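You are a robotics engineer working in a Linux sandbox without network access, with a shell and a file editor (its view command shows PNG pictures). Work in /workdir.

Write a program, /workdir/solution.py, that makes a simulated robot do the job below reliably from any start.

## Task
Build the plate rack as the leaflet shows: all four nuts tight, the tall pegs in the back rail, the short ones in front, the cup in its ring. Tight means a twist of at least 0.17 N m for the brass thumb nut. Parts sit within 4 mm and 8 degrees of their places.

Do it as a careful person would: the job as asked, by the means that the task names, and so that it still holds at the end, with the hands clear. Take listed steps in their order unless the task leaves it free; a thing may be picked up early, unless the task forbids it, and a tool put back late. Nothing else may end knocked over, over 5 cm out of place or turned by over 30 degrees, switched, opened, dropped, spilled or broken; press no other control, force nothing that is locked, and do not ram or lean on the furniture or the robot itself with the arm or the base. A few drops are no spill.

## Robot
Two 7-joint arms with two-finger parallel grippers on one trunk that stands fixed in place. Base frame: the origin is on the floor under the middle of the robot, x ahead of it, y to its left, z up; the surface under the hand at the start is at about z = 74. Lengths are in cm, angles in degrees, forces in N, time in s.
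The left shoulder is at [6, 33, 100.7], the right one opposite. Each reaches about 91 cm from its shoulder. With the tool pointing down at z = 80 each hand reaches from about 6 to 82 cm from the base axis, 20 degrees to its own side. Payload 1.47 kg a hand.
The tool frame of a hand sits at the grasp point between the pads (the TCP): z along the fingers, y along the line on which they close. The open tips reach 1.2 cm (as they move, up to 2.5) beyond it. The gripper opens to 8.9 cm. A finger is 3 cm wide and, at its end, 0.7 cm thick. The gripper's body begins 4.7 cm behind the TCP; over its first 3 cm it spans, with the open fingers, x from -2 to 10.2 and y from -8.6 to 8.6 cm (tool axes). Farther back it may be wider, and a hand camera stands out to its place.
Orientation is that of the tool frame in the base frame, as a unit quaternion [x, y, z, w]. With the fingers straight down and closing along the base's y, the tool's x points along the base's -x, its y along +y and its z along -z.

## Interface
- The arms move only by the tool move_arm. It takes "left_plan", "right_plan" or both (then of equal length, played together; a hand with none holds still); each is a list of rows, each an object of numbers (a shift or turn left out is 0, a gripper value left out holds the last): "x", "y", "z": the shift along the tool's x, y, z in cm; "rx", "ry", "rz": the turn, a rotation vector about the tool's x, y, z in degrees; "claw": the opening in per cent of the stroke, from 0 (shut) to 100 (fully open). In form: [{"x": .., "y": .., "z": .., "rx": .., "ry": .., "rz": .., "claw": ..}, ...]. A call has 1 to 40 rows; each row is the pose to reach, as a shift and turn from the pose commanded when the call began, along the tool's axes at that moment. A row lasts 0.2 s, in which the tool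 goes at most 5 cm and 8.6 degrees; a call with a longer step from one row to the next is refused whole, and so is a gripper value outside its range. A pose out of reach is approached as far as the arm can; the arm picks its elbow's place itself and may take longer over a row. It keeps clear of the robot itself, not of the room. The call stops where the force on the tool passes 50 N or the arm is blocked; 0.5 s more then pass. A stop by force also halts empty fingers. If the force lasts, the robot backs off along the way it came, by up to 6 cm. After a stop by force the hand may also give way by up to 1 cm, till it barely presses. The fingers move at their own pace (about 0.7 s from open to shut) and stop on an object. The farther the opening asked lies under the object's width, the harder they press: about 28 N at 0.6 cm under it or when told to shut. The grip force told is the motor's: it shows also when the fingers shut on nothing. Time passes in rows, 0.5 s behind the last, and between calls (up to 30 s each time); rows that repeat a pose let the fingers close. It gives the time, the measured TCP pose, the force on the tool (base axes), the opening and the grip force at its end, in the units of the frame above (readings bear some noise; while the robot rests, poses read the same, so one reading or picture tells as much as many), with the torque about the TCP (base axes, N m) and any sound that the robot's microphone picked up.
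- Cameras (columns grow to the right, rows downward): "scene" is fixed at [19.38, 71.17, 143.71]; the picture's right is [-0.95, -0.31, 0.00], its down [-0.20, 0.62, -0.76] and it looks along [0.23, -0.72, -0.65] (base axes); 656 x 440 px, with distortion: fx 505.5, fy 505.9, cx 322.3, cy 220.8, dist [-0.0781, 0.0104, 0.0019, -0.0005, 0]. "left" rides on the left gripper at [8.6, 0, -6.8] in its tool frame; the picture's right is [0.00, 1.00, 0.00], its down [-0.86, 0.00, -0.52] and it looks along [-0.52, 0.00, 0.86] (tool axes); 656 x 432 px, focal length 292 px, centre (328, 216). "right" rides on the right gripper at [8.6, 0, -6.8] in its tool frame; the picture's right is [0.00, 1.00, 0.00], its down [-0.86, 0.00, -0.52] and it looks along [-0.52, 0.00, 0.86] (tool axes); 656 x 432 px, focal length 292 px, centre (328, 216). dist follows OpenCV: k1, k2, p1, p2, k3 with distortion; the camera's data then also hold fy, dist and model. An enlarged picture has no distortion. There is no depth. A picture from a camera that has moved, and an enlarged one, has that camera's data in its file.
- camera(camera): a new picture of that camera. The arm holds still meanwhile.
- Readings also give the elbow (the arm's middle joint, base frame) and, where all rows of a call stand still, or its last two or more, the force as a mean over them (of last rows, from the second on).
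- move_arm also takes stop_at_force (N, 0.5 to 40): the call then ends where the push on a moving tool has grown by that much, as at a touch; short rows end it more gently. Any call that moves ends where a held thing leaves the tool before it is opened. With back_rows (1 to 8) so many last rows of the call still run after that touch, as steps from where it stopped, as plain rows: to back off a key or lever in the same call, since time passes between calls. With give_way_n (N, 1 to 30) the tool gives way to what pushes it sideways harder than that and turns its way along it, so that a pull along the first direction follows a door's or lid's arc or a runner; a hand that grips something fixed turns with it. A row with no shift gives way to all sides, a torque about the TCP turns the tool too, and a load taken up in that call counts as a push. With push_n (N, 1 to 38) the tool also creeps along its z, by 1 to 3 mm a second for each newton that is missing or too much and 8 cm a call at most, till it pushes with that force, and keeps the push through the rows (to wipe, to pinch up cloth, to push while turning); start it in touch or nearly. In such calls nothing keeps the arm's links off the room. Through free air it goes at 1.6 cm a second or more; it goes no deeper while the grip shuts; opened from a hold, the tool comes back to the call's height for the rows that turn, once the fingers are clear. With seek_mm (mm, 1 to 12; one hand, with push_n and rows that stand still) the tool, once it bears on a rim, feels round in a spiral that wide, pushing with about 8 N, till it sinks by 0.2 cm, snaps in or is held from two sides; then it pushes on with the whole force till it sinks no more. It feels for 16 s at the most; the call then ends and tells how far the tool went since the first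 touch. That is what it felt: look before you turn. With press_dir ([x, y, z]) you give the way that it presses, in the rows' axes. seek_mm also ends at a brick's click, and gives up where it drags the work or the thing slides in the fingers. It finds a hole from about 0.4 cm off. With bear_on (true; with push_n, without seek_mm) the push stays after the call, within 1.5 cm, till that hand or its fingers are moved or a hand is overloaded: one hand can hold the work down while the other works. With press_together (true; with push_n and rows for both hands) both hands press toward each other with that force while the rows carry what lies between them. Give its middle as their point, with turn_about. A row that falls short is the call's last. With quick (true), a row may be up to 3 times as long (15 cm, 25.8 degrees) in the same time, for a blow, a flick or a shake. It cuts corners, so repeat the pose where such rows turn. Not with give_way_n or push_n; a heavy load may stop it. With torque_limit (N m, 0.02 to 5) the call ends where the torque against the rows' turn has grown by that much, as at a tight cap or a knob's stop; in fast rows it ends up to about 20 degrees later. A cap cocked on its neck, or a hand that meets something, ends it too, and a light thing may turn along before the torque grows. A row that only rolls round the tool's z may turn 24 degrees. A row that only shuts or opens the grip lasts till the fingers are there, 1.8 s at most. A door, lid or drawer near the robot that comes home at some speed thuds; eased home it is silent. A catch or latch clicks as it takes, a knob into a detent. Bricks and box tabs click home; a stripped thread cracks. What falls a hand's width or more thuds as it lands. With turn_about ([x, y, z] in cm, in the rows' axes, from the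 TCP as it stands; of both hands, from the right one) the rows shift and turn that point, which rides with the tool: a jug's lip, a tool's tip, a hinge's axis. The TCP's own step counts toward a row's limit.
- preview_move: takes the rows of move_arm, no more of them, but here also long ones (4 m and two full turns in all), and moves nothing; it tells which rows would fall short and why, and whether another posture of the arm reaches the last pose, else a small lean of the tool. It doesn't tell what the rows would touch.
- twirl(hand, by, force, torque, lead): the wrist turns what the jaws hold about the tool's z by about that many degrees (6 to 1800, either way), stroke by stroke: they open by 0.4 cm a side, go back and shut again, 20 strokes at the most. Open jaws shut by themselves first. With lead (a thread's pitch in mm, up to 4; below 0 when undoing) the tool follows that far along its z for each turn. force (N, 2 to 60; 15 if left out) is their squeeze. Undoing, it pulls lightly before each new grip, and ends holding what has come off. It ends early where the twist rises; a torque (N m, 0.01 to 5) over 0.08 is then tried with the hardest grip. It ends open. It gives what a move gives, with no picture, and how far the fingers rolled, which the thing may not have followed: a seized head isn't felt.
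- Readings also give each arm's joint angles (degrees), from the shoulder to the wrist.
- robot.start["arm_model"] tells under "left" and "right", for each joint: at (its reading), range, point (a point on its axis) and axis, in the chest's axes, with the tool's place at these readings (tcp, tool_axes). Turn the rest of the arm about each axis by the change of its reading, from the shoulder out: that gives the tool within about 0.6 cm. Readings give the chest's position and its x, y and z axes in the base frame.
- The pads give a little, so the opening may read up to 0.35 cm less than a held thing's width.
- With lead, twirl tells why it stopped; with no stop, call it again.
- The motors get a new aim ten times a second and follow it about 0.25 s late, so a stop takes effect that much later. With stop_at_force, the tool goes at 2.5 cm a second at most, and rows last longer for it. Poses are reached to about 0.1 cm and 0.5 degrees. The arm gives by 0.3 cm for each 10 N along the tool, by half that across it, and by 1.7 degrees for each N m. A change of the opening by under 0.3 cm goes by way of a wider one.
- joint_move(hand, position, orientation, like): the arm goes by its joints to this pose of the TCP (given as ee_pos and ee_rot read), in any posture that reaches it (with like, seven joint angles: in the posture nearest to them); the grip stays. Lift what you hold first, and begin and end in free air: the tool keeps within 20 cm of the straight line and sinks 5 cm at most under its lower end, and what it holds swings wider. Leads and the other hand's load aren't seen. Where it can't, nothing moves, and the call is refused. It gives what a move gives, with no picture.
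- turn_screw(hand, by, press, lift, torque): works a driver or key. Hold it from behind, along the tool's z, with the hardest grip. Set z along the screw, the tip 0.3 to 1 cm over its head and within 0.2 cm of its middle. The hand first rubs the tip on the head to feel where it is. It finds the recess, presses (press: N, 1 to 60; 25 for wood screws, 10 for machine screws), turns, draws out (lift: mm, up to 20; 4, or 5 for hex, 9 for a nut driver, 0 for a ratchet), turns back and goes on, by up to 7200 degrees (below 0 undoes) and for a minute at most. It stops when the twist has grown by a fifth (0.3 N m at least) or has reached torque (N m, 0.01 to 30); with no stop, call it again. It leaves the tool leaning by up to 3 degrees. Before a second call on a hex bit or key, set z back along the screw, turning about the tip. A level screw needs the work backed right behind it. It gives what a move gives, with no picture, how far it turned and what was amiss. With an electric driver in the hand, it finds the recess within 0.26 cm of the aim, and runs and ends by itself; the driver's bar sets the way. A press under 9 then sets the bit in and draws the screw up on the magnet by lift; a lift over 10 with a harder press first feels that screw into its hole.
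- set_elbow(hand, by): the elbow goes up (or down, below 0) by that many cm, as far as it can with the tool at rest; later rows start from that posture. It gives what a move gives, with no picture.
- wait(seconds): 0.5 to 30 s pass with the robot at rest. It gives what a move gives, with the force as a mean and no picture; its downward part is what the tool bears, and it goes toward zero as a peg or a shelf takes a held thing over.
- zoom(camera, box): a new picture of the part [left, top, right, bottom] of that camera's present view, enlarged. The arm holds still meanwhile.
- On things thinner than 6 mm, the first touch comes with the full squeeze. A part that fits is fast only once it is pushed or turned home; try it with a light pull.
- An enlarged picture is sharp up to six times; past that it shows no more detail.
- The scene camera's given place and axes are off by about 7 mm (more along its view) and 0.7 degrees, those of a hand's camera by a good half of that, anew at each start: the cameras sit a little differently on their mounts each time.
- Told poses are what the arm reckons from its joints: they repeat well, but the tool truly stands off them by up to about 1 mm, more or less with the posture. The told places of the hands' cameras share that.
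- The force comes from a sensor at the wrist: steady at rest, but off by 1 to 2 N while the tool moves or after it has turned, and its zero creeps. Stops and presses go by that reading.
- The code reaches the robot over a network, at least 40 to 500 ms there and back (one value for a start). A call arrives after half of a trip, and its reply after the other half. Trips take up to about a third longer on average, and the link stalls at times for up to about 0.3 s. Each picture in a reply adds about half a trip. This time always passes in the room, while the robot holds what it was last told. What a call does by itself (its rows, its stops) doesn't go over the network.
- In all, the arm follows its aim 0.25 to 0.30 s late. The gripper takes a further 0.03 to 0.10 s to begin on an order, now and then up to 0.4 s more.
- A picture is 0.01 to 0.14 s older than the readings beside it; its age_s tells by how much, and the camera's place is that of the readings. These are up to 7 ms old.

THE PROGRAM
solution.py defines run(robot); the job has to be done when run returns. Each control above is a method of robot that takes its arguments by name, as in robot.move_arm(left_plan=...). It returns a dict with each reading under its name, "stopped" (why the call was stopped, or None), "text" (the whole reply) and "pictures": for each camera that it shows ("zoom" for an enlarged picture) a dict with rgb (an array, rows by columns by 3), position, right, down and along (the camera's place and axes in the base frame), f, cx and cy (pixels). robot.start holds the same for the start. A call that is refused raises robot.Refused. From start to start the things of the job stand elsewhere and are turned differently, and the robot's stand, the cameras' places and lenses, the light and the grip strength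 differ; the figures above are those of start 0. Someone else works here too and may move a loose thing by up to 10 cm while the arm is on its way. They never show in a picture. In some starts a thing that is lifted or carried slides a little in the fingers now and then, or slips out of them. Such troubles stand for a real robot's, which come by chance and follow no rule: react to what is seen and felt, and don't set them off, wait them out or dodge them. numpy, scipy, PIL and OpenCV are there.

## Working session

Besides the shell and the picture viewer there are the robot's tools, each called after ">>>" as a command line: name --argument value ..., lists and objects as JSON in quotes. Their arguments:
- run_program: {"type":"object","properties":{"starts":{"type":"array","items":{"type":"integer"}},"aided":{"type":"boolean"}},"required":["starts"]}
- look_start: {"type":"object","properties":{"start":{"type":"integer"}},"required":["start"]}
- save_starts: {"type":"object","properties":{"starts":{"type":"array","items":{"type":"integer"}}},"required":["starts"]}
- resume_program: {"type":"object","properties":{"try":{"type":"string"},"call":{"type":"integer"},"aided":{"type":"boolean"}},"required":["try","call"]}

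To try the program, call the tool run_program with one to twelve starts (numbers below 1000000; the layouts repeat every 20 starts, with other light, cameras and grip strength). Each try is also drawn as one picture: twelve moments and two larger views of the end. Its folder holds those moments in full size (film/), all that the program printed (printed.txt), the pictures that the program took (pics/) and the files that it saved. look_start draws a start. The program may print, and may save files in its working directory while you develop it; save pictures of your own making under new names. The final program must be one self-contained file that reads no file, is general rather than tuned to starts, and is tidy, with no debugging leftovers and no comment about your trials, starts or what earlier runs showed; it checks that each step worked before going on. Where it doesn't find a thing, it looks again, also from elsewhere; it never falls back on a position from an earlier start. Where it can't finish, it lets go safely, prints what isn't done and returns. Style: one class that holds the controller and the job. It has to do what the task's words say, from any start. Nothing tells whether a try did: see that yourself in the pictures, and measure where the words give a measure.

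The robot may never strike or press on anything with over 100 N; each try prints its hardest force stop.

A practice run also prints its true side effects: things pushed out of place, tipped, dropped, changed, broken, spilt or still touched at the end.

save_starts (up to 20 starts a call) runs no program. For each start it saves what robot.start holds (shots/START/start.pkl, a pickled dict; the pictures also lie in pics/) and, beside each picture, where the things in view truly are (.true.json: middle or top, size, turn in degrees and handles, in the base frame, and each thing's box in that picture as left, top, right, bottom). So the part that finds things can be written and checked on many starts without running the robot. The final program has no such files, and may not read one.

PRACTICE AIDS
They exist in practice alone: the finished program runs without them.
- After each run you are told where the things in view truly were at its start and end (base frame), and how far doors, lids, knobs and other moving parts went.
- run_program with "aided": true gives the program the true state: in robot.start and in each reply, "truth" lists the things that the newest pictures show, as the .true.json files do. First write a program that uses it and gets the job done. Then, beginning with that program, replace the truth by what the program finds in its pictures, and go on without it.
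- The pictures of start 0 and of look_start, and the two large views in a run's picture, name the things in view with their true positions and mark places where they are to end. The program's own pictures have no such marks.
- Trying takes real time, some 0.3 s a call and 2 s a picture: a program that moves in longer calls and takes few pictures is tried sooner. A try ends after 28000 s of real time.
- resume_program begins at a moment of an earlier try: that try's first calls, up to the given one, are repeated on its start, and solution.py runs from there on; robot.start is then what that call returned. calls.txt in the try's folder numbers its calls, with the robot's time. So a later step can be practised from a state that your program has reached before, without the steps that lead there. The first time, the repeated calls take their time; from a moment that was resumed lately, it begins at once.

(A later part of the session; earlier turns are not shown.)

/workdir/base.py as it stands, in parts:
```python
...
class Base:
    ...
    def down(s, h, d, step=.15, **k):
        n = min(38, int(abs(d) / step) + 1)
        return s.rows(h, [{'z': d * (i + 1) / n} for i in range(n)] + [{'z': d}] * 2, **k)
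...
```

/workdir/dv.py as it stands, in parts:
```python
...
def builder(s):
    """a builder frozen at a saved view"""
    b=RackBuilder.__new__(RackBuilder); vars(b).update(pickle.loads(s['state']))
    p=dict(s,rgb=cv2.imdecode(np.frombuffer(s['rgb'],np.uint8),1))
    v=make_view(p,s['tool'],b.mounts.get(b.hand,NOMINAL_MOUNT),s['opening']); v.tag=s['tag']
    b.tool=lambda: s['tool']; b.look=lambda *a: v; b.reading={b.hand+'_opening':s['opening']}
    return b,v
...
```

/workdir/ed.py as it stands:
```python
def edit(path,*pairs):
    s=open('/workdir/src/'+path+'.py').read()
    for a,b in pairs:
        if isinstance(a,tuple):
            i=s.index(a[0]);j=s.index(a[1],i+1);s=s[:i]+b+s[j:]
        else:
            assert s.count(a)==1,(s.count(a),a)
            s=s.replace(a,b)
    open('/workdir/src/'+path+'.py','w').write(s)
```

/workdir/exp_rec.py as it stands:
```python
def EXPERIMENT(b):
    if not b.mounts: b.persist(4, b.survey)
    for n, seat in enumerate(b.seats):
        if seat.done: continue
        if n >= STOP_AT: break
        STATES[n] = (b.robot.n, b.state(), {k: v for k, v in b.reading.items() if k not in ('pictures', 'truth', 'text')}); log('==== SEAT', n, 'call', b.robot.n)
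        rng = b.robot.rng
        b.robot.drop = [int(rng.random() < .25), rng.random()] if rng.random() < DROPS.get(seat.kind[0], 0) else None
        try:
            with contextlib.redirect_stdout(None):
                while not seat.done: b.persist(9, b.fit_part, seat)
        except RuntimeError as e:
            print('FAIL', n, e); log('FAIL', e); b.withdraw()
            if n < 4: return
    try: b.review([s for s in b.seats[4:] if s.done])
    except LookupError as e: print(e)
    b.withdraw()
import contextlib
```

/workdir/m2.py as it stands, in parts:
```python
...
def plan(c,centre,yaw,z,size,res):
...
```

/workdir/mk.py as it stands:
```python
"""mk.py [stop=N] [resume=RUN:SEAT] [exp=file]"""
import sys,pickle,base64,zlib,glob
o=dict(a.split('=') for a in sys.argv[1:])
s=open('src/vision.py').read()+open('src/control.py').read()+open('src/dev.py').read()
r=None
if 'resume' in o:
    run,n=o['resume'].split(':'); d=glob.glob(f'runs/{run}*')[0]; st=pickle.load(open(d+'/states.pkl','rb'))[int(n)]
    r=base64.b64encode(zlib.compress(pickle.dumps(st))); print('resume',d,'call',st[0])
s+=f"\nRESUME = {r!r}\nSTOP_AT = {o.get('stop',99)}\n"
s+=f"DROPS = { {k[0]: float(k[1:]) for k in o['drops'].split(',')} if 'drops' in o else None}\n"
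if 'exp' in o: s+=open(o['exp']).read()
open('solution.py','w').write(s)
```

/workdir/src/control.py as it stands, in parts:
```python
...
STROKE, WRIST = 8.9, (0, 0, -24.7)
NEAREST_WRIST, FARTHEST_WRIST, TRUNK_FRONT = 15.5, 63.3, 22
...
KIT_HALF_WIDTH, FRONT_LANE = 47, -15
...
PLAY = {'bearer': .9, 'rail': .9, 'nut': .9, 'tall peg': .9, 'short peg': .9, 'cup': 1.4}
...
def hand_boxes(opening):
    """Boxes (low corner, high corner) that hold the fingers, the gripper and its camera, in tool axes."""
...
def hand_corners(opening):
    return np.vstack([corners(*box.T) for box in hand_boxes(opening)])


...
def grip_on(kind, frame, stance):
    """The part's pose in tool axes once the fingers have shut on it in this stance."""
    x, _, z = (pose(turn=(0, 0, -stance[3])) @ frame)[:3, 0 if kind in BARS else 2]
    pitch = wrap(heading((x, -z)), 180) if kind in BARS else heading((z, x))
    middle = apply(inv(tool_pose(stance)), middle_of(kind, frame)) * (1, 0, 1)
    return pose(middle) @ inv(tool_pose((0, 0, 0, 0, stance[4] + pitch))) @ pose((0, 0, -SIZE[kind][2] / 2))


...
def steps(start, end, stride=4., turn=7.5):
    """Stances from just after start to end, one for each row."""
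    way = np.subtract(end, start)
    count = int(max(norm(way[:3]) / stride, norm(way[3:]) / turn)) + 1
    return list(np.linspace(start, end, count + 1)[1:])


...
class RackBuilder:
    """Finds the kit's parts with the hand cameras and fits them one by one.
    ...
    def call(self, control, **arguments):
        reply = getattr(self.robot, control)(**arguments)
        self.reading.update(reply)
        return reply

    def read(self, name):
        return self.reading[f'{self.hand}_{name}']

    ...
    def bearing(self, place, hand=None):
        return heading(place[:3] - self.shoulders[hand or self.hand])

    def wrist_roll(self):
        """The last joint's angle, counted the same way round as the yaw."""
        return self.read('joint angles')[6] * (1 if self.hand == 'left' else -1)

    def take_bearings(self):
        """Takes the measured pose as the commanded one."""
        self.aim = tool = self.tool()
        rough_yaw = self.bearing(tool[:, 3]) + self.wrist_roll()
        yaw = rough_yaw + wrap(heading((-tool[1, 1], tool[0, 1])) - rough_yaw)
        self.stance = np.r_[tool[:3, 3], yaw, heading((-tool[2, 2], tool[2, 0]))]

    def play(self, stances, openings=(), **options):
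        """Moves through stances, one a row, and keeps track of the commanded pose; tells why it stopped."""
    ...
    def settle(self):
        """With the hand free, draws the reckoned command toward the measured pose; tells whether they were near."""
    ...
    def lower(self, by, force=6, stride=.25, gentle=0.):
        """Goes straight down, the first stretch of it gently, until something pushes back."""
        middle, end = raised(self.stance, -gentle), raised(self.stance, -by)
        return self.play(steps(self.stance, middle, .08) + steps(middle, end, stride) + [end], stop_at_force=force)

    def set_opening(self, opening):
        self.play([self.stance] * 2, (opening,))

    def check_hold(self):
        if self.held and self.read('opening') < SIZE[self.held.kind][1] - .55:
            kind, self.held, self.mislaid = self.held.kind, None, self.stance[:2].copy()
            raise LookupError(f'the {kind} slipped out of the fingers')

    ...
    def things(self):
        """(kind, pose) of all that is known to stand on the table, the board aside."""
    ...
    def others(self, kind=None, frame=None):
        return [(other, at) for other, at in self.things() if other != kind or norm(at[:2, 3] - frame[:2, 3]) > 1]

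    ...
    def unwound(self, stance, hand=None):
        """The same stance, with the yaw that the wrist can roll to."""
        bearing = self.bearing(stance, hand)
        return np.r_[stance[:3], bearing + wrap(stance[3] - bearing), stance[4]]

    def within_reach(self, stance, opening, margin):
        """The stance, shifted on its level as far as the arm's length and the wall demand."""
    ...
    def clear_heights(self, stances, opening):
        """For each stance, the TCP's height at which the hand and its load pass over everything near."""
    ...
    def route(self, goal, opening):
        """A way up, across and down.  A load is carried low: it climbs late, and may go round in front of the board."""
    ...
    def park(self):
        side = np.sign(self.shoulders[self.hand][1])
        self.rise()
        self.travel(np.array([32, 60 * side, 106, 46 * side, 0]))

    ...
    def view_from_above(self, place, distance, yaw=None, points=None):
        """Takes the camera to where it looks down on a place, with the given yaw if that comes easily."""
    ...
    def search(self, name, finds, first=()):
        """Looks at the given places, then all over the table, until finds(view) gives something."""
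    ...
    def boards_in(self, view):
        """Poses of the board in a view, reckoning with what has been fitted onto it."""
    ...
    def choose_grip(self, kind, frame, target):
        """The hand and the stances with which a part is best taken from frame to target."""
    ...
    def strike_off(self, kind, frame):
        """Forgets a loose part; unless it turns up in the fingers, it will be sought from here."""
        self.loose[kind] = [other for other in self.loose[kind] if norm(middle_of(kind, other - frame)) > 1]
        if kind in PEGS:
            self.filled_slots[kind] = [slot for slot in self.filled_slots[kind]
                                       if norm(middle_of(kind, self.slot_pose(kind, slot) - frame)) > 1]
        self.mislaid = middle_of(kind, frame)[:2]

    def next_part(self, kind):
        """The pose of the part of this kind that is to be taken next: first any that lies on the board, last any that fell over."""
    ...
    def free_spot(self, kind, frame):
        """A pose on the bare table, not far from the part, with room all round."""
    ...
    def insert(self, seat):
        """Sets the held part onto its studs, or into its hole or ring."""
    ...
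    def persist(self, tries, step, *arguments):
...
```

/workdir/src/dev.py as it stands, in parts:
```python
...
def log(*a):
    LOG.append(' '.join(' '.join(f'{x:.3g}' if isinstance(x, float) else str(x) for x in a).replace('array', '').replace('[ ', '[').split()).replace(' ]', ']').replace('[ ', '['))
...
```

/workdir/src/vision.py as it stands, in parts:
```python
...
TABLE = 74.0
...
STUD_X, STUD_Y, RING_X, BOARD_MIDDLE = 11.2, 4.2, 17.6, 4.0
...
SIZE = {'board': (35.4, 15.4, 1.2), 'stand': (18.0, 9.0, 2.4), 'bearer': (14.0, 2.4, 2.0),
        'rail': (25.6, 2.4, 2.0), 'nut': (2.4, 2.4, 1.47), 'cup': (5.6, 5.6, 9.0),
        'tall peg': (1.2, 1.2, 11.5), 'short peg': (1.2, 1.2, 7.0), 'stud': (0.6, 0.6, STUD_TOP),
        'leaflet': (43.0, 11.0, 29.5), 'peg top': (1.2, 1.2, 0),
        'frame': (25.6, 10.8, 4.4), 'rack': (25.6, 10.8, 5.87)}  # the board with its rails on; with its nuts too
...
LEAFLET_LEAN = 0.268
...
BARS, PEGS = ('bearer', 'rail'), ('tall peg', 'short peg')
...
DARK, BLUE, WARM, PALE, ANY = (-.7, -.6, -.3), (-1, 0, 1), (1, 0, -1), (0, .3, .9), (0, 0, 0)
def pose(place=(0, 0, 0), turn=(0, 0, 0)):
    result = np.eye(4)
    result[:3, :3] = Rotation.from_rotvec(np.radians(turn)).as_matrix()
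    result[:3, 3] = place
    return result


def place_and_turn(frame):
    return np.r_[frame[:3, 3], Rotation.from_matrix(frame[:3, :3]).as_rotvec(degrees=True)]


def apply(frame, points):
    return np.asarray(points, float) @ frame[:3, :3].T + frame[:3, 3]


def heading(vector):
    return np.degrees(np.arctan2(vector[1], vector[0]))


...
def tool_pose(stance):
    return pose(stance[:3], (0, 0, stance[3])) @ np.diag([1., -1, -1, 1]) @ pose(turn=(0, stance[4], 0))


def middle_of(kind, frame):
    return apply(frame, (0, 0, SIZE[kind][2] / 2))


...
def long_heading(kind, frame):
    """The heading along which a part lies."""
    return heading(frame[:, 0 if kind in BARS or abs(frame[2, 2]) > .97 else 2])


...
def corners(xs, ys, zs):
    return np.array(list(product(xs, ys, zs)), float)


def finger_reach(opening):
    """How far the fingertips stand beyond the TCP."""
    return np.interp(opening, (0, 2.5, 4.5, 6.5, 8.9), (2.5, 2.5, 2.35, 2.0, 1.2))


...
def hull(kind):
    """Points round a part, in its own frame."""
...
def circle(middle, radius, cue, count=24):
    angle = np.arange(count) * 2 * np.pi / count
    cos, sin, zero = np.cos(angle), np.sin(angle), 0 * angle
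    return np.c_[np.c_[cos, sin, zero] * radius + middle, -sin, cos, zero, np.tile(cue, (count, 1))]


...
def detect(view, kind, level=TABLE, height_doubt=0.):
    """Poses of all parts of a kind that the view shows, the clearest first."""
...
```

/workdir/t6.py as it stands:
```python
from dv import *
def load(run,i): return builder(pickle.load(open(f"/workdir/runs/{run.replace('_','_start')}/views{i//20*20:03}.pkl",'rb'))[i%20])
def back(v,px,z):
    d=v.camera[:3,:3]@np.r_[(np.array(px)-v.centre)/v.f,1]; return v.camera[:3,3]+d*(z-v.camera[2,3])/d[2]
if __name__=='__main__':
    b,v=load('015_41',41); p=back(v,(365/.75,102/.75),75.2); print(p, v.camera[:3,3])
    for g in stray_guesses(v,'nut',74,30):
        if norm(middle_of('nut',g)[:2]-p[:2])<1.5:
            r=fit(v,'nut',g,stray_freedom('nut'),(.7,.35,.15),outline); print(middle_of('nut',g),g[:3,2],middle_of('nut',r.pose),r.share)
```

```bash
cd /workdir && cp -r src src_016 && cat > /tmp/e.py <<'EOF'
import sys; sys.path.insert(0,'/workdir')
from ed import edit
edit('vision',
 ("for x in range(-4, 5)]", "for x in range(-9, 10)]"),
 ("'leaflet': .6,", "'leaflet': .86,"),
 ("""    length, width, height = SIZE[kind]
    if length != width:
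        rings""", """    length, width, height = SIZE[kind]
    if kind == 'board':
        top = corners(np.linspace(-length, length, 45) / 2, np.linspace(-width, width, 20) / 2, (height,))
        return np.vstack([top + (BOARD_MIDDLE, 0, 0), circle((RING_X, 0, RING_TOP), RING_RADIUS, ANY)[:, :3]])
    if length != width:
        rings"""),
 ("parts += [circle((RING_X, 0, 1.8), 3.27, ANY)]", "parts += [circle((RING_X, 0, RING_TOP), RING_RADIUS, ANY)]"),
 ("                 circle((RING_X, 0, 1.8), 3.27, ANY)]", "                 circle((RING_X, 0, RING_TOP), RING_RADIUS, ANY)]"),
 ("STUD_X, STUD_Y, RING_X, BOARD_MIDDLE = 11.2, 4.2, 17.6, 4.0\n", "STUD_X, STUD_Y, BOARD_MIDDLE = 11.2, 4.2, 4.0\nRING_X, RING_TOP, RING_RADIUS = 17.6, 1.8, 3.27\n"),
)
edit('control',
 ("def grip_stance(kind", '''def clearance(stance, opening, obstacles):
    """How far the hand stays off the nearest of these points."""
    boxes, local = hand_boxes(opening), apply(inv(tool_pose(stance)), obstacles)
    local = local[(abs(local - (3, 0, -13)) < (9.5, 10, 18)).all(axis=1), None]
    outside = np.maximum(boxes[:, 0] - local, local - boxes[:, 1])
    return (norm(np.maximum(outside, 0), axis=2) + np.minimum(outside.max(axis=2), 0)).min(initial=9)


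def grip_stance(kind'''),
 ("self.out_of_reach = {hand", "self.failed_stances = {hand"),
 (("    def play(self, stances, openings=()", "    def settle(self)"), '''    def play(self, stances, opening=None, **options):
        """Moves through stances, one a row, and keeps track of the commanded pose; tells why it stopped."""
        while stances:
            count = 1
            while count < min(40, len(stances)) and abs(stances[count][3] - self.stance[3]) < 172:
                count += 1
            rows = []
            for stance in stances[:count]:
                aim = self.aim.copy() if np.allclose(stance[3:], self.stance[3:]) else tool_pose(stance)
                aim[:3, 3] = stance[:3]
                rows.append(dict(zip(('x', 'y', 'z', 'rx', 'ry', 'rz'), place_and_turn(inv(self.aim) @ aim).tolist())))
            if opening is not None:
                rows[0]['claw'] = min(100., 100 * float(opening) / STROKE)
            stopped = self.call('move_arm', **{f'{self.hand}_plan': rows}, **options)['stopped']
            if stopped and "row's line" in stopped and np.allclose(stances[count - 1][3:], self.stance[3:]):
                way = stances[count - 1][:3] - self.stance[:3]
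                self.stance[:3] += way * (way @ (self.tool()[:3, 3] - self.stance[:3])) / (way @ way + 1e-9)
                self.aim[:3, 3] = self.stance[:3]
            elif stopped:
                self.take_bearings()
            if stopped:
                return stopped
            self.aim, self.stance, stances = aim, stances[count - 1].copy(), stances[count:]
        return None

    def glide(self, stances):
        """Moves through free air and makes sure that the hand got there with what it holds."""
        stopped = self.play(stances + stances[-1:] * 2)
        self.check_hold()
        if stopped:
            raise LookupError(f'the arm was held up on its way ({stopped})')
        return self.settle()

'''),
 ("self.play([self.stance] * 2, (opening,))", "self.play([self.stance] * 2, opening)"),
 ("self.play([self.stance], (0,))", "self.play([self.stance], 0)"),
 ("self.play([self.stance], (SIZE['nut'][1] + PLAY['nut'],))", "self.play([self.stance], SIZE['nut'][1] + PLAY['nut'])"),
 (("        return np.vstack([apply(at, hull(other)) for other, at in self.others(kind, frame)] + [np.zeros((1, 3))])", "    def stretch("), '''        things = self.others(kind, frame) + [('board', self.board)] * (self.board is not None)
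        return np.vstack([apply(at, hull(other)) for other, at in things] + [np.zeros((1, 3))])

    def room_behind(self, stance, opening, passing=False):
        """How far the hand stays off the leaflet and the wall, which is no nearer than the leaflet's stand is deep.

        For a hand that is passing by, the room beside and over the leaflet does not count.
        """
        points = apply(tool_pose(stance), hand_corners(opening))
        if self.held:
            points = np.vstack([points, apply(tool_pose(stance) @ self.held.grip, hull(self.held.kind))])
        if self.leaflet is None:
            return (self.board[0, 3] + 14 if self.board is not None else 55) - points[:, 0].max()
        width, depth, height = SIZE['leaflet']
        x, y, z = apply(inv(self.leaflet), points).T
        room = LEAFLET_LEAN * z - y
        if not passing:
            beside = np.minimum(abs(x) - width / 2 - .5, KIT_HALF_WIDTH - abs(x))
            room += 2 * (np.maximum(beside, 0) + np.maximum(z - height - .5, 0))
        return min(room.min(), self.leaflet[0, 3] + depth - points[:, 0].max())

    def drawn_back(self, stance, opening, passing=False):
        """The stance, shifted toward the robot as far as the leaflet and the wall demand."""
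        return stance - (max(0, (2.5 if passing else 1) - self.room_behind(stance, opening, passing)), 0, 0, 0, 0)

'''),
 (("    def strain(self", "    def unwound("), '''    def failures(self, stance, hand=None):
        """How often the hand has failed to get to about this stance."""
        return sum(norm((stance - other) / (6, 6, 12, 25, 12)) < 1 for other in self.failed_stances[hand or self.hand])

    def strain(self, stance, opening, obstacles, hand=None):
        """What speaks against a stance: reach, wrist roll and nearness to other things."""
        stretch, roll = self.stretch(stance, hand), abs(stance[3] - self.bearing(stance, hand))
        tool, gap = tool_pose(stance), clearance(stance, opening, obstacles)
        behind, under = self.room_behind(stance, opening), apply(tool, hand_corners(opening)[:32])[:, 2].min() - TABLE
        trunk = min(stance[0], apply(tool, WRIST)[0]) - TRUNK_FRONT
        excess = np.maximum([stretch - 53, stretch - 61.5, 24 - stretch, 17 - stretch, roll - 90, roll - 135,
                             1.5 - gap, .3 - gap, 2.5 - behind, .8 - behind, 2.2 - under, -trunk], 0)
        return np.sum((excess / (6, .2, 5, .5, 25, 3, .8, .08, 1.2, .08, .25, .7)) ** 2) + 15 * self.failures(stance, hand)

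'''),
 (("    def within_reach(self", "        outward = "), '''    def within_reach(self, stance):
        """The stance, shifted on its level as far as the arm's length demands."""
        stance = stance.copy()
'''),
 (("    def route(self", "    def park(self)"), '''    def route(self, goal, opening):
        """A way up, back from the leaflet, across and down.

        A load is carried low: it climbs late, and may go round in front of the board.
        """
        start = self.stance.copy()
        if norm((goal - start)[[0, 1, 3, 4]]) < 1.5:
            return [start, goal]
        first, last = (self.drawn_back(end, opening, True) for end in (start, goal))
        ways, choices = [[first, last]], []
        if self.held:
            lane = [np.r_[end[:3] + self.board[:3, 1] * min(0, FRONT_LANE - apply(inv(self.board), end[:3])[1]), end[3:]]
                    for end in (first, last)]
            ways.append([first, *lane, last])
        for way in ways:
            across = [self.drawn_back(stance, opening, True) for stance in path(way)]
            stances = np.array([start, *path([start, first]), *across, *path([last, goal])])
            heights = self.clear_heights(stances, opening)
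            choices.append((heights.max() + 1.5 * len(way), stances, heights))
        _, stances, heights = min(choices, key=lambda choice: choice[0])
        if self.held:
            heights[[0, -1]] = np.maximum(heights[[0, -1]], (start[2], goal[2]))
            rows = np.arange(len(heights))
            stances[:, 2] = (heights - 1.5 * np.maximum(rows - rows[:, None] - 1, 0)).max(axis=1)
        else:
            stances[:, 2] = np.maximum(stances[:, 2], heights.max())
        return [start, *stances, goal]

    def travel(self, goal, opening=None, roughly=False):
        """Goes to a stance, clear of all that is known.  The fingers narrow before it and widen after it."""
        width = round(self.read('opening'), 1)
        opening = width if opening is None else opening
        if self.room_behind(goal, opening) < min(.2, self.room_behind(self.stance, width) - .1):
            raise LookupError('there is no room for the hand before the leaflet')
        if opening < width - .3:
            self.set_opening(opening)
        for _ in range(2):
            stances = [self.stance]
            for a, b in pairwise(self.route(goal, min(opening, width))):
                for stance in steps(a, b, 3.5 if norm((b - a)[:2]) > 1 else 2.5):
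                    stances += steps(stances[-1], self.within_reach(stance), 4.6, 8.)
            arrived = self.glide(stances[1:])
            if not arrived or abs(self.wrist_roll() - self.stance[3] + self.bearing(self.stance)) > 25:
                if self.stretch(self.stance) > 30:
                    self.call('set_elbow', hand=self.hand, by=25)
                    self.check_hold()
            if arrived:
                break
            self.take_bearings()
        else:
            self.failed_stances[self.hand].append(goal)
            if not roughly:
                raise LookupError('the arm did not get to where it was sent')
        if opening > width + .3:
            self.set_opening(opening)

    def rise(self):
        self.travel(self.within_reach(raised(self.stance, max(0, 102 - self.stance[2]))), roughly=True)

'''),
 ("def raised(stance, by):", '''def path(stances):
    """Closely spaced stances that lead from just after the first of these through the others."""
    return [step for a, b in pairwise(stances) if norm(b - a) > .01 for step in steps(a, b, 3.1, 7.4)]


def raised(stance, by):'''),
 ("stance = self.within_reach(min(choices, key=lambda choice: choice[0])[1], STROKE, 1)", "stance = self.within_reach(self.drawn_back(min(choices, key=lambda choice: choice[0])[1], STROKE))"),
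 (("            self.view_from_above(middle - (3, -4, 0), 39, 0)\n", "            log('board'"), '''            self.find_leaflet()
            view = self.view_from_above(middle + (-4, 4, 0), 39, 0)
            self.board = (self.boards_in(view) or [self.board])[0]
'''),
 (("    def leaflets_in(self, view):", "    def find_stand"), '''    def find_leaflet(self):
        def leaflets_in(view):
            return [frame for frame in detect(view, 'leaflet') if apply(inv(frame), self.board[:3, 3])[1] < -SIZE['board'][1] / 2]

        self.leaflet, likely = None, self.workplace + (7, 2, 3)
        self.leaflet = (leaflets_in(self.view_from_above(likely, 36, 0)) or self.search('leaflet', leaflets_in, [likely]))[0]

'''),
 ("""        frames, shifts = [frame], (0, -2, 2, -4.5, 1.5 - SIZE[kind][0] / 2) if kind in BARS else (0,)
""", """        frames, shifts = [frame], (0, -2, 2, -4.5, 1.5 - SIZE[kind][0] / 2) if kind in BARS else (0,)
"""),
 ("""        elif lying and frame[2, 2] < -.97:
            tilts, shifts = (-8,), (.6,)
""", """        elif lying and frame[2, 2] < -.97:
            tilts, shifts = (-8,), (.6,)
        elif kind == 'nut' and not lying:
            shifts = (0, -.7, .7)
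"""),
 ("""        width, opening = SIZE[kind][1], SIZE[kind][1] + PLAY[kind]
        self.travel(raised(plan.pick, 6.5), opening)
""", """        width, opening = SIZE[kind][1], SIZE[kind][1] + PLAY[kind]
        hemmed_in = clearance(plan.pick, opening, self.obstacles(kind, plan.frame)) < 0 or self.failures(plan.pick)
        if hemmed_in and np.ptp(apply(plan.frame, hull(kind))[:, 2]) < 3:
            self.draw_clear(kind, plan.frame)
            raise LookupError(f'the {kind} had to be drawn clear first')
        self.travel(raised(plan.pick, 6.5), opening)
"""),
 ("""        if not self.lower(depth, 7, .4) or self.stance[2] < stance[2] + .4:
""", """        if self.lower(depth, 7, .4) and self.stance[2] > stance[2] + .4:
            self.failed_stances[self.hand].append(stance)
        else:
"""),
 (("    def free_spot(self", "    def put_down"), '''    def free_spot(self, kind, frame):
        """A pose on the bare table, not far from the part, with room all round."""
        def cost(spot):
            return norm((spot - frame)[:2, 3]) / 15 - min(8, tree.query(apply(spot, hull(kind))[:, :2])[0].min())

        tree, span = cKDTree(self.obstacles(kind, frame)[:, :2]), 31 - SIZE[kind][0] / 2
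        return min((pose(self.workplace + (x, y, 0), (0, 0, 90)) for x in range(-16, 1, 2) for y in np.linspace(-span, span, 15)),
                   key=cost)

'''),
 (("    def tip_over(self", "    def set_right"), '''    def drag(self, stance, way):
        """Presses the shut fingertips on what they touch in this stance, and draws them along."""
        self.travel(raised(stance, 2.5), 0)
        if self.lower(3, 4, .12):
            self.play(steps(self.stance, self.stance + np.r_[way[:2], 0, 0, 0], .1), push_n=5)
            self.take_bearings()
        self.glide(steps(self.stance, raised(self.stance, 5), 1.))

    def tip_over(self, middle, way, width):
        """Rolls a bar of this present width onto its next face, by its upper edge."""
        edge, height = middle + way * (width / 2 - .25), sum(SIZE['rail'][1:]) - width
        self.drag(np.r_[edge[:2], TABLE + height + finger_reach(0), self.stance[3], 0], 4.1 * way)

    def draw_clear(self, kind, frame):
        """Slides or rolls a low part away from what leaves the fingers no room beside it."""
        obstacles, points, choices = self.obstacles(kind, frame), apply(frame, hull(kind)), []
        tree = cKDTree(obstacles[obstacles[:, 2] > points[:, 2].min() + .5, :2])
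        top = np.r_[middle_of(kind, frame)[:2], points[:, 2].max()]
        rolls = kind not in BARS and abs(frame[2, 2]) < .97
        options = product((90, 270), (0, 180), (0, -10, 10), (1.1, .4, -.3)) if rolls else \\
            product(range(0, 360, 45), range(0, 360, 90), (0,), (0, -.7))
        for angle, turn, tilt, lead in options:
            way = pose(turn=(0, 0, long_heading(kind, frame) + angle))[:3, 0] * (lead + 1.1 if rolls else 2)
            stance = self.unwound(np.r_[top, heading(way) + turn, tilt])
            stance[:3] = apply(tool_pose(stance), (-lead * np.cos(np.radians(turn)), 0, -finger_reach(0)))
            room = sum(min(2, tree.query((points + share * way)[:, :2])[0].min()) for share in (.2, .6, 1))
            choices.append((self.strain(stance, 0, obstacles) - 6 * room, stance, way * (1 + rolls)))
        _, stance, way = min(choices, key=lambda choice: choice[0])
        log('draw', _, stance, way)  #D
        self.strike_off(kind, frame)
        self.drag(stance, way)

'''),
 ("self.persist(9, self.fit_part, seat)", "self.persist(12, self.fit_part, seat)"),
)
EOF
python3 /tmp/e.py && grep -n "out_of_reach\|leaflets_in\|within_reach" src/*.py; cat t5.py
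```

```text
src/control.py:290:    def within_reach(self, stance):
src/control.py:353:                    stances += steps(stances[-1], self.within_reach(stance), 4.6, 8.)
src/control.py:370:        self.travel(self.within_reach(raised(self.stance, max(0, 102 - self.stance[2]))), roughly=True)
src/control.py:433:        stance = self.within_reach(self.drawn_back(min(choices, key=lambda choice: choice[0])[1], STROKE))
src/control.py:541:        def leaflets_in(view):
src/control.py:545:        self.leaflet = (leaflets_in(self.view_from_above(likely, 36, 0)) or self.search('leaflet', leaflets_in, [likely]))[0]
from dv import *
S=pickle.load(open('runs/013_start40/states.pkl','rb'))
def at(n):
    b=RackBuilder.__new__(RackBuilder); vars(b).update(pickle.loads(S[n][1])); b.reading=S[n][2]; b.workplace=apply(b.board,(4,0,0)); b.mislaid=None; b.out_of_reach=dict(left=[],right=[]); b.loose={k:b.loose.get(k,[]) for k in ENTRY}; return b
for n in (0,2,4,8,12,13,17,18):
    b=at(n); s=b.seats[n]; t=time.process_time(); p=b.choose_grip(s.kind,b.next_part(s.kind),b.board@s.local); print(n,s.kind,p.hand,round(p.cost,1),p.pick,p.place,p.shift,round(time.process_time()-t,1))
rng=np.random.default_rng(0)
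for n,turn,where in ((10,90,(0,0,1.2)),(10,90,(5,-14,0)),(15,90,(0,0,1.2)),(15,90,(15,-14,0)),(5,90,(15,-14,0)),(5,180,(15,-14,0)),(5,180,(0,0,1.2)),(18,90,(5,-16,0))):
    b=at(n); k=b.seats[n].kind; h=SIZE[k][2]; r=SIZE[k][1]/2 if turn==90 else h/2
    f=turned(k,b.board@pose(np.add(where,(0,0,r-h/2)),(0,0,rng.uniform(-20,20) if where[2] else rng.uniform(0,360))),(0,turn,0)); b.loose[k].append(f)
    t=time.process_time(); sp=b.free_spot(k,f); q=b.choose_grip(k,f,sp@pose(turn=(90,0,0))); print("   flat",round(q.cost,1),q.pick,q.place); p=b.choose_grip(k,f,sp); p=p if p.cost<1e9 else q; print(n,k,turn,apply(inv(b.board),sp[:3,3])[:2],p.hand,round(p.cost,1),p.pick,p.place,round(p.shift,1),round(time.process_time()-t,1))
```

```bash
cd /workdir && cat > /tmp/e.py <<'EOF'
import sys; sys.path.insert(0,'/workdir')
from ed import edit
edit('control',("abs(shift) / 2 + abs(place[3]","abs(shift) * (3 if kind == 'nut' else .5) + abs(place[3]"))
EOF
python3 /tmp/e.py; sed -i 's/out_of_reach/failed_stances/' t5.py; sed -i "s/^    p=dict(s,rgb=/    b.__dict__.setdefault('failed_stances',dict(left=[],right=[]))\n&/" dv.py; export OMP_NUM_THREADS=1; python3 t5.py | head -8; cat > t14.py <<'EOF'
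from t6 import *
b,v=load('016_64',74)
f=b.loose['nut'][0]; print(middle_of('nut',f),f[:3,2])
sp=b.free_spot('nut',f); print(sp[:3,3])
for tgt in (sp, sp@pose(turn=(90,0,0))):
    t=time.process_time();p=b.choose_grip('nut',f,tgt); print(p.hand,p.cost,p.pick,p.place,clearance(p.pick,3.3,b.obstacles('nut',f)),time.process_time()-t)
b.drag=lambda s,w: print(s,w)
b.draw_clear('nut',f)
S=pickle.load(open('runs/016_start61/states.pkl','rb'))
b=RackBuilder.__new__(RackBuilder); vars(b).update(pickle.loads(S[0][1])); b.reading=S[0][2]; b.failed_stances=dict(left=[],right=[])
print(place_and_turn(b.leaflet),[place_and_turn(f) for f in b.loose['bearer']])
f=b.next_part('bearer'); p=b.choose_grip('bearer',f,b.board@b.seats[0].local); print(p.cost,p.pick,p.place)
print(np.array(b.route(raised(p.pick,6.5),3.3)))
b.stance=p.pick; b.strike_off('bearer',f); b.held=Record(kind='bearer',grip=grip_on('bearer',f,p.pick))
t=time.process_time();print(np.array(b.route(raised(p.place,6.5),2.4)),time.process_time()-t)
EOF
python3 t14.py
```

```text
0 bearer left 3.0 [48.78 28.76 76.85 -6.09  0.  ] [52.42 -1.57 78.05 -1.03  0.  ] 0 0.1
2 rail left 0.0 [ 30.37   6.14  76.85 -87.15   0.  ] [ 56.96   9.63  79.25 -91.02   0.  ] 0 0.1
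4 nut left 2.8 [ 31.26 -13.93  76.68   0.     0.  ] [ 48.63  20.97  81.08 -90.86   0.  ] 0 0.9
8 tall peg left 4.5 [ 45.98 -31.76  84.9  -68.26  24.  ] [ 57.04  16.43  87.25 -91.02  24.  ] 0 0.3
12 tall peg right 0.7 [ 60.3  -29.94  84.9    6.91   8.  ] [56.8   2.98 87.25 89.28  8.  ] 0 0.3
13 short peg right 0.9 [ 45.28 -26.14  80.4    6.91   8.  ] [48.58 16.67 82.75 89.31  8.  ] 0 0.4
17 short peg right 0.3 [ 59.53 -24.53  80.4   82.38   8.  ] [48.41  3.08 82.75 89.26  8.  ] 0 0.5
18 cup right 1.6 [34.27 32.96 82.   60.   16.  ] [52.47 -7.82 83.2  89.27 16.  ] 0 0.3
[39.68 -3.93 75.3 ] [-0.58  0.81 -0.03]
[ 34.65 -12.3   74.  ]
left 53.94417044195584 [ 38.64  -2.48  76.66 -54.37  64.  ] [  33.94  -13.53   76.91 -120.    -27.91] -0.21240730714369827 0.2962013459999999
left 51.75087751185731 [ 39.04  -3.04  77.13 -54.37  32.  ] [ 34.65 -10.53  77.07 -90.    30.09] -0.23021928392997149 0.7882606059999999
draw -23.298 [40.2  -3.55 79.18 35.63 10.  ] [-3.58 -2.56  0.  ]
[40.2  -3.55 79.18 35.63 10.  ] [-3.58 -2.56  0.  ]
[ 57.1   30.99  74.     0.     0.   -89.44] [array([ 58.97,  53.71,  74.  ,   0.  ,   0.  , 173.71]), array([33.53, 54.34, 74.  ,  0.  ,  0.  , 29.99])]
3.07789966454806 [33.53 54.34 76.85 29.99  0.  ] [47.04 17.7  78.05 -1.19  0.  ]
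[[40.26 47.67 98.76 66.9  15.  ]
 [40.26 47.67 98.76 66.9  15.  ]
 [39.14 48.78 96.19 60.75 12.5 ]
 [38.02 49.89 93.63 54.6  10.  ]
 [36.89 51.   91.06 48.44  7.5 ]
 [35.77 52.11 88.49 42.29  5.  ]
 [34.65 53.23 85.92 36.14  2.5 ]
 [33.53 54.34 84.55 29.99  0.  ]
 [33.53 54.34 83.35 29.99  0.  ]]
[[33.53 54.34 76.85 29.99  0.  ]
 [33.53 54.34 87.65 29.99  0.  ]
 [34.57 51.52 87.65 27.59  0.  ]
 [35.61 48.7  87.65 25.19  0.  ]
 [36.65 45.88 87.65 22.79  0.  ]
 [37.69 43.06 87.65 20.39  0.  ]
 [38.73 40.24 87.65 17.99  0.  ]
 [39.77 37.43 87.65 15.6   0.  ]
 [40.81 34.61 87.65 13.2   0.  ]
 [41.85 31.79 87.65 10.8   0.  ]
 [42.88 28.97 87.65  8.4   0.  ]
 [43.92 26.15 87.65  6.    0.  ]
 [44.96 23.33 87.65  3.6   0.  ]
 [46.   20.51 87.65  1.2   0.  ]
 [47.04 17.7  87.65 -1.19  0.  ]
 [47.04 17.7  84.55 -1.19  0.  ]] 0.03756712899999992
```

```bash
cd /workdir && cp solution.py /tmp/solution_016.py && sed -i 's/persist(9,/persist(12,/; s/            if n < 4: return/            return/' exp_rec.py && python3 mk.py stop=8 exp=exp_rec.py drops=b.3,r.3,n.6 && python3 -c "import ast;ast.parse(open('solution.py').read())"
```

```text
(no output)
```

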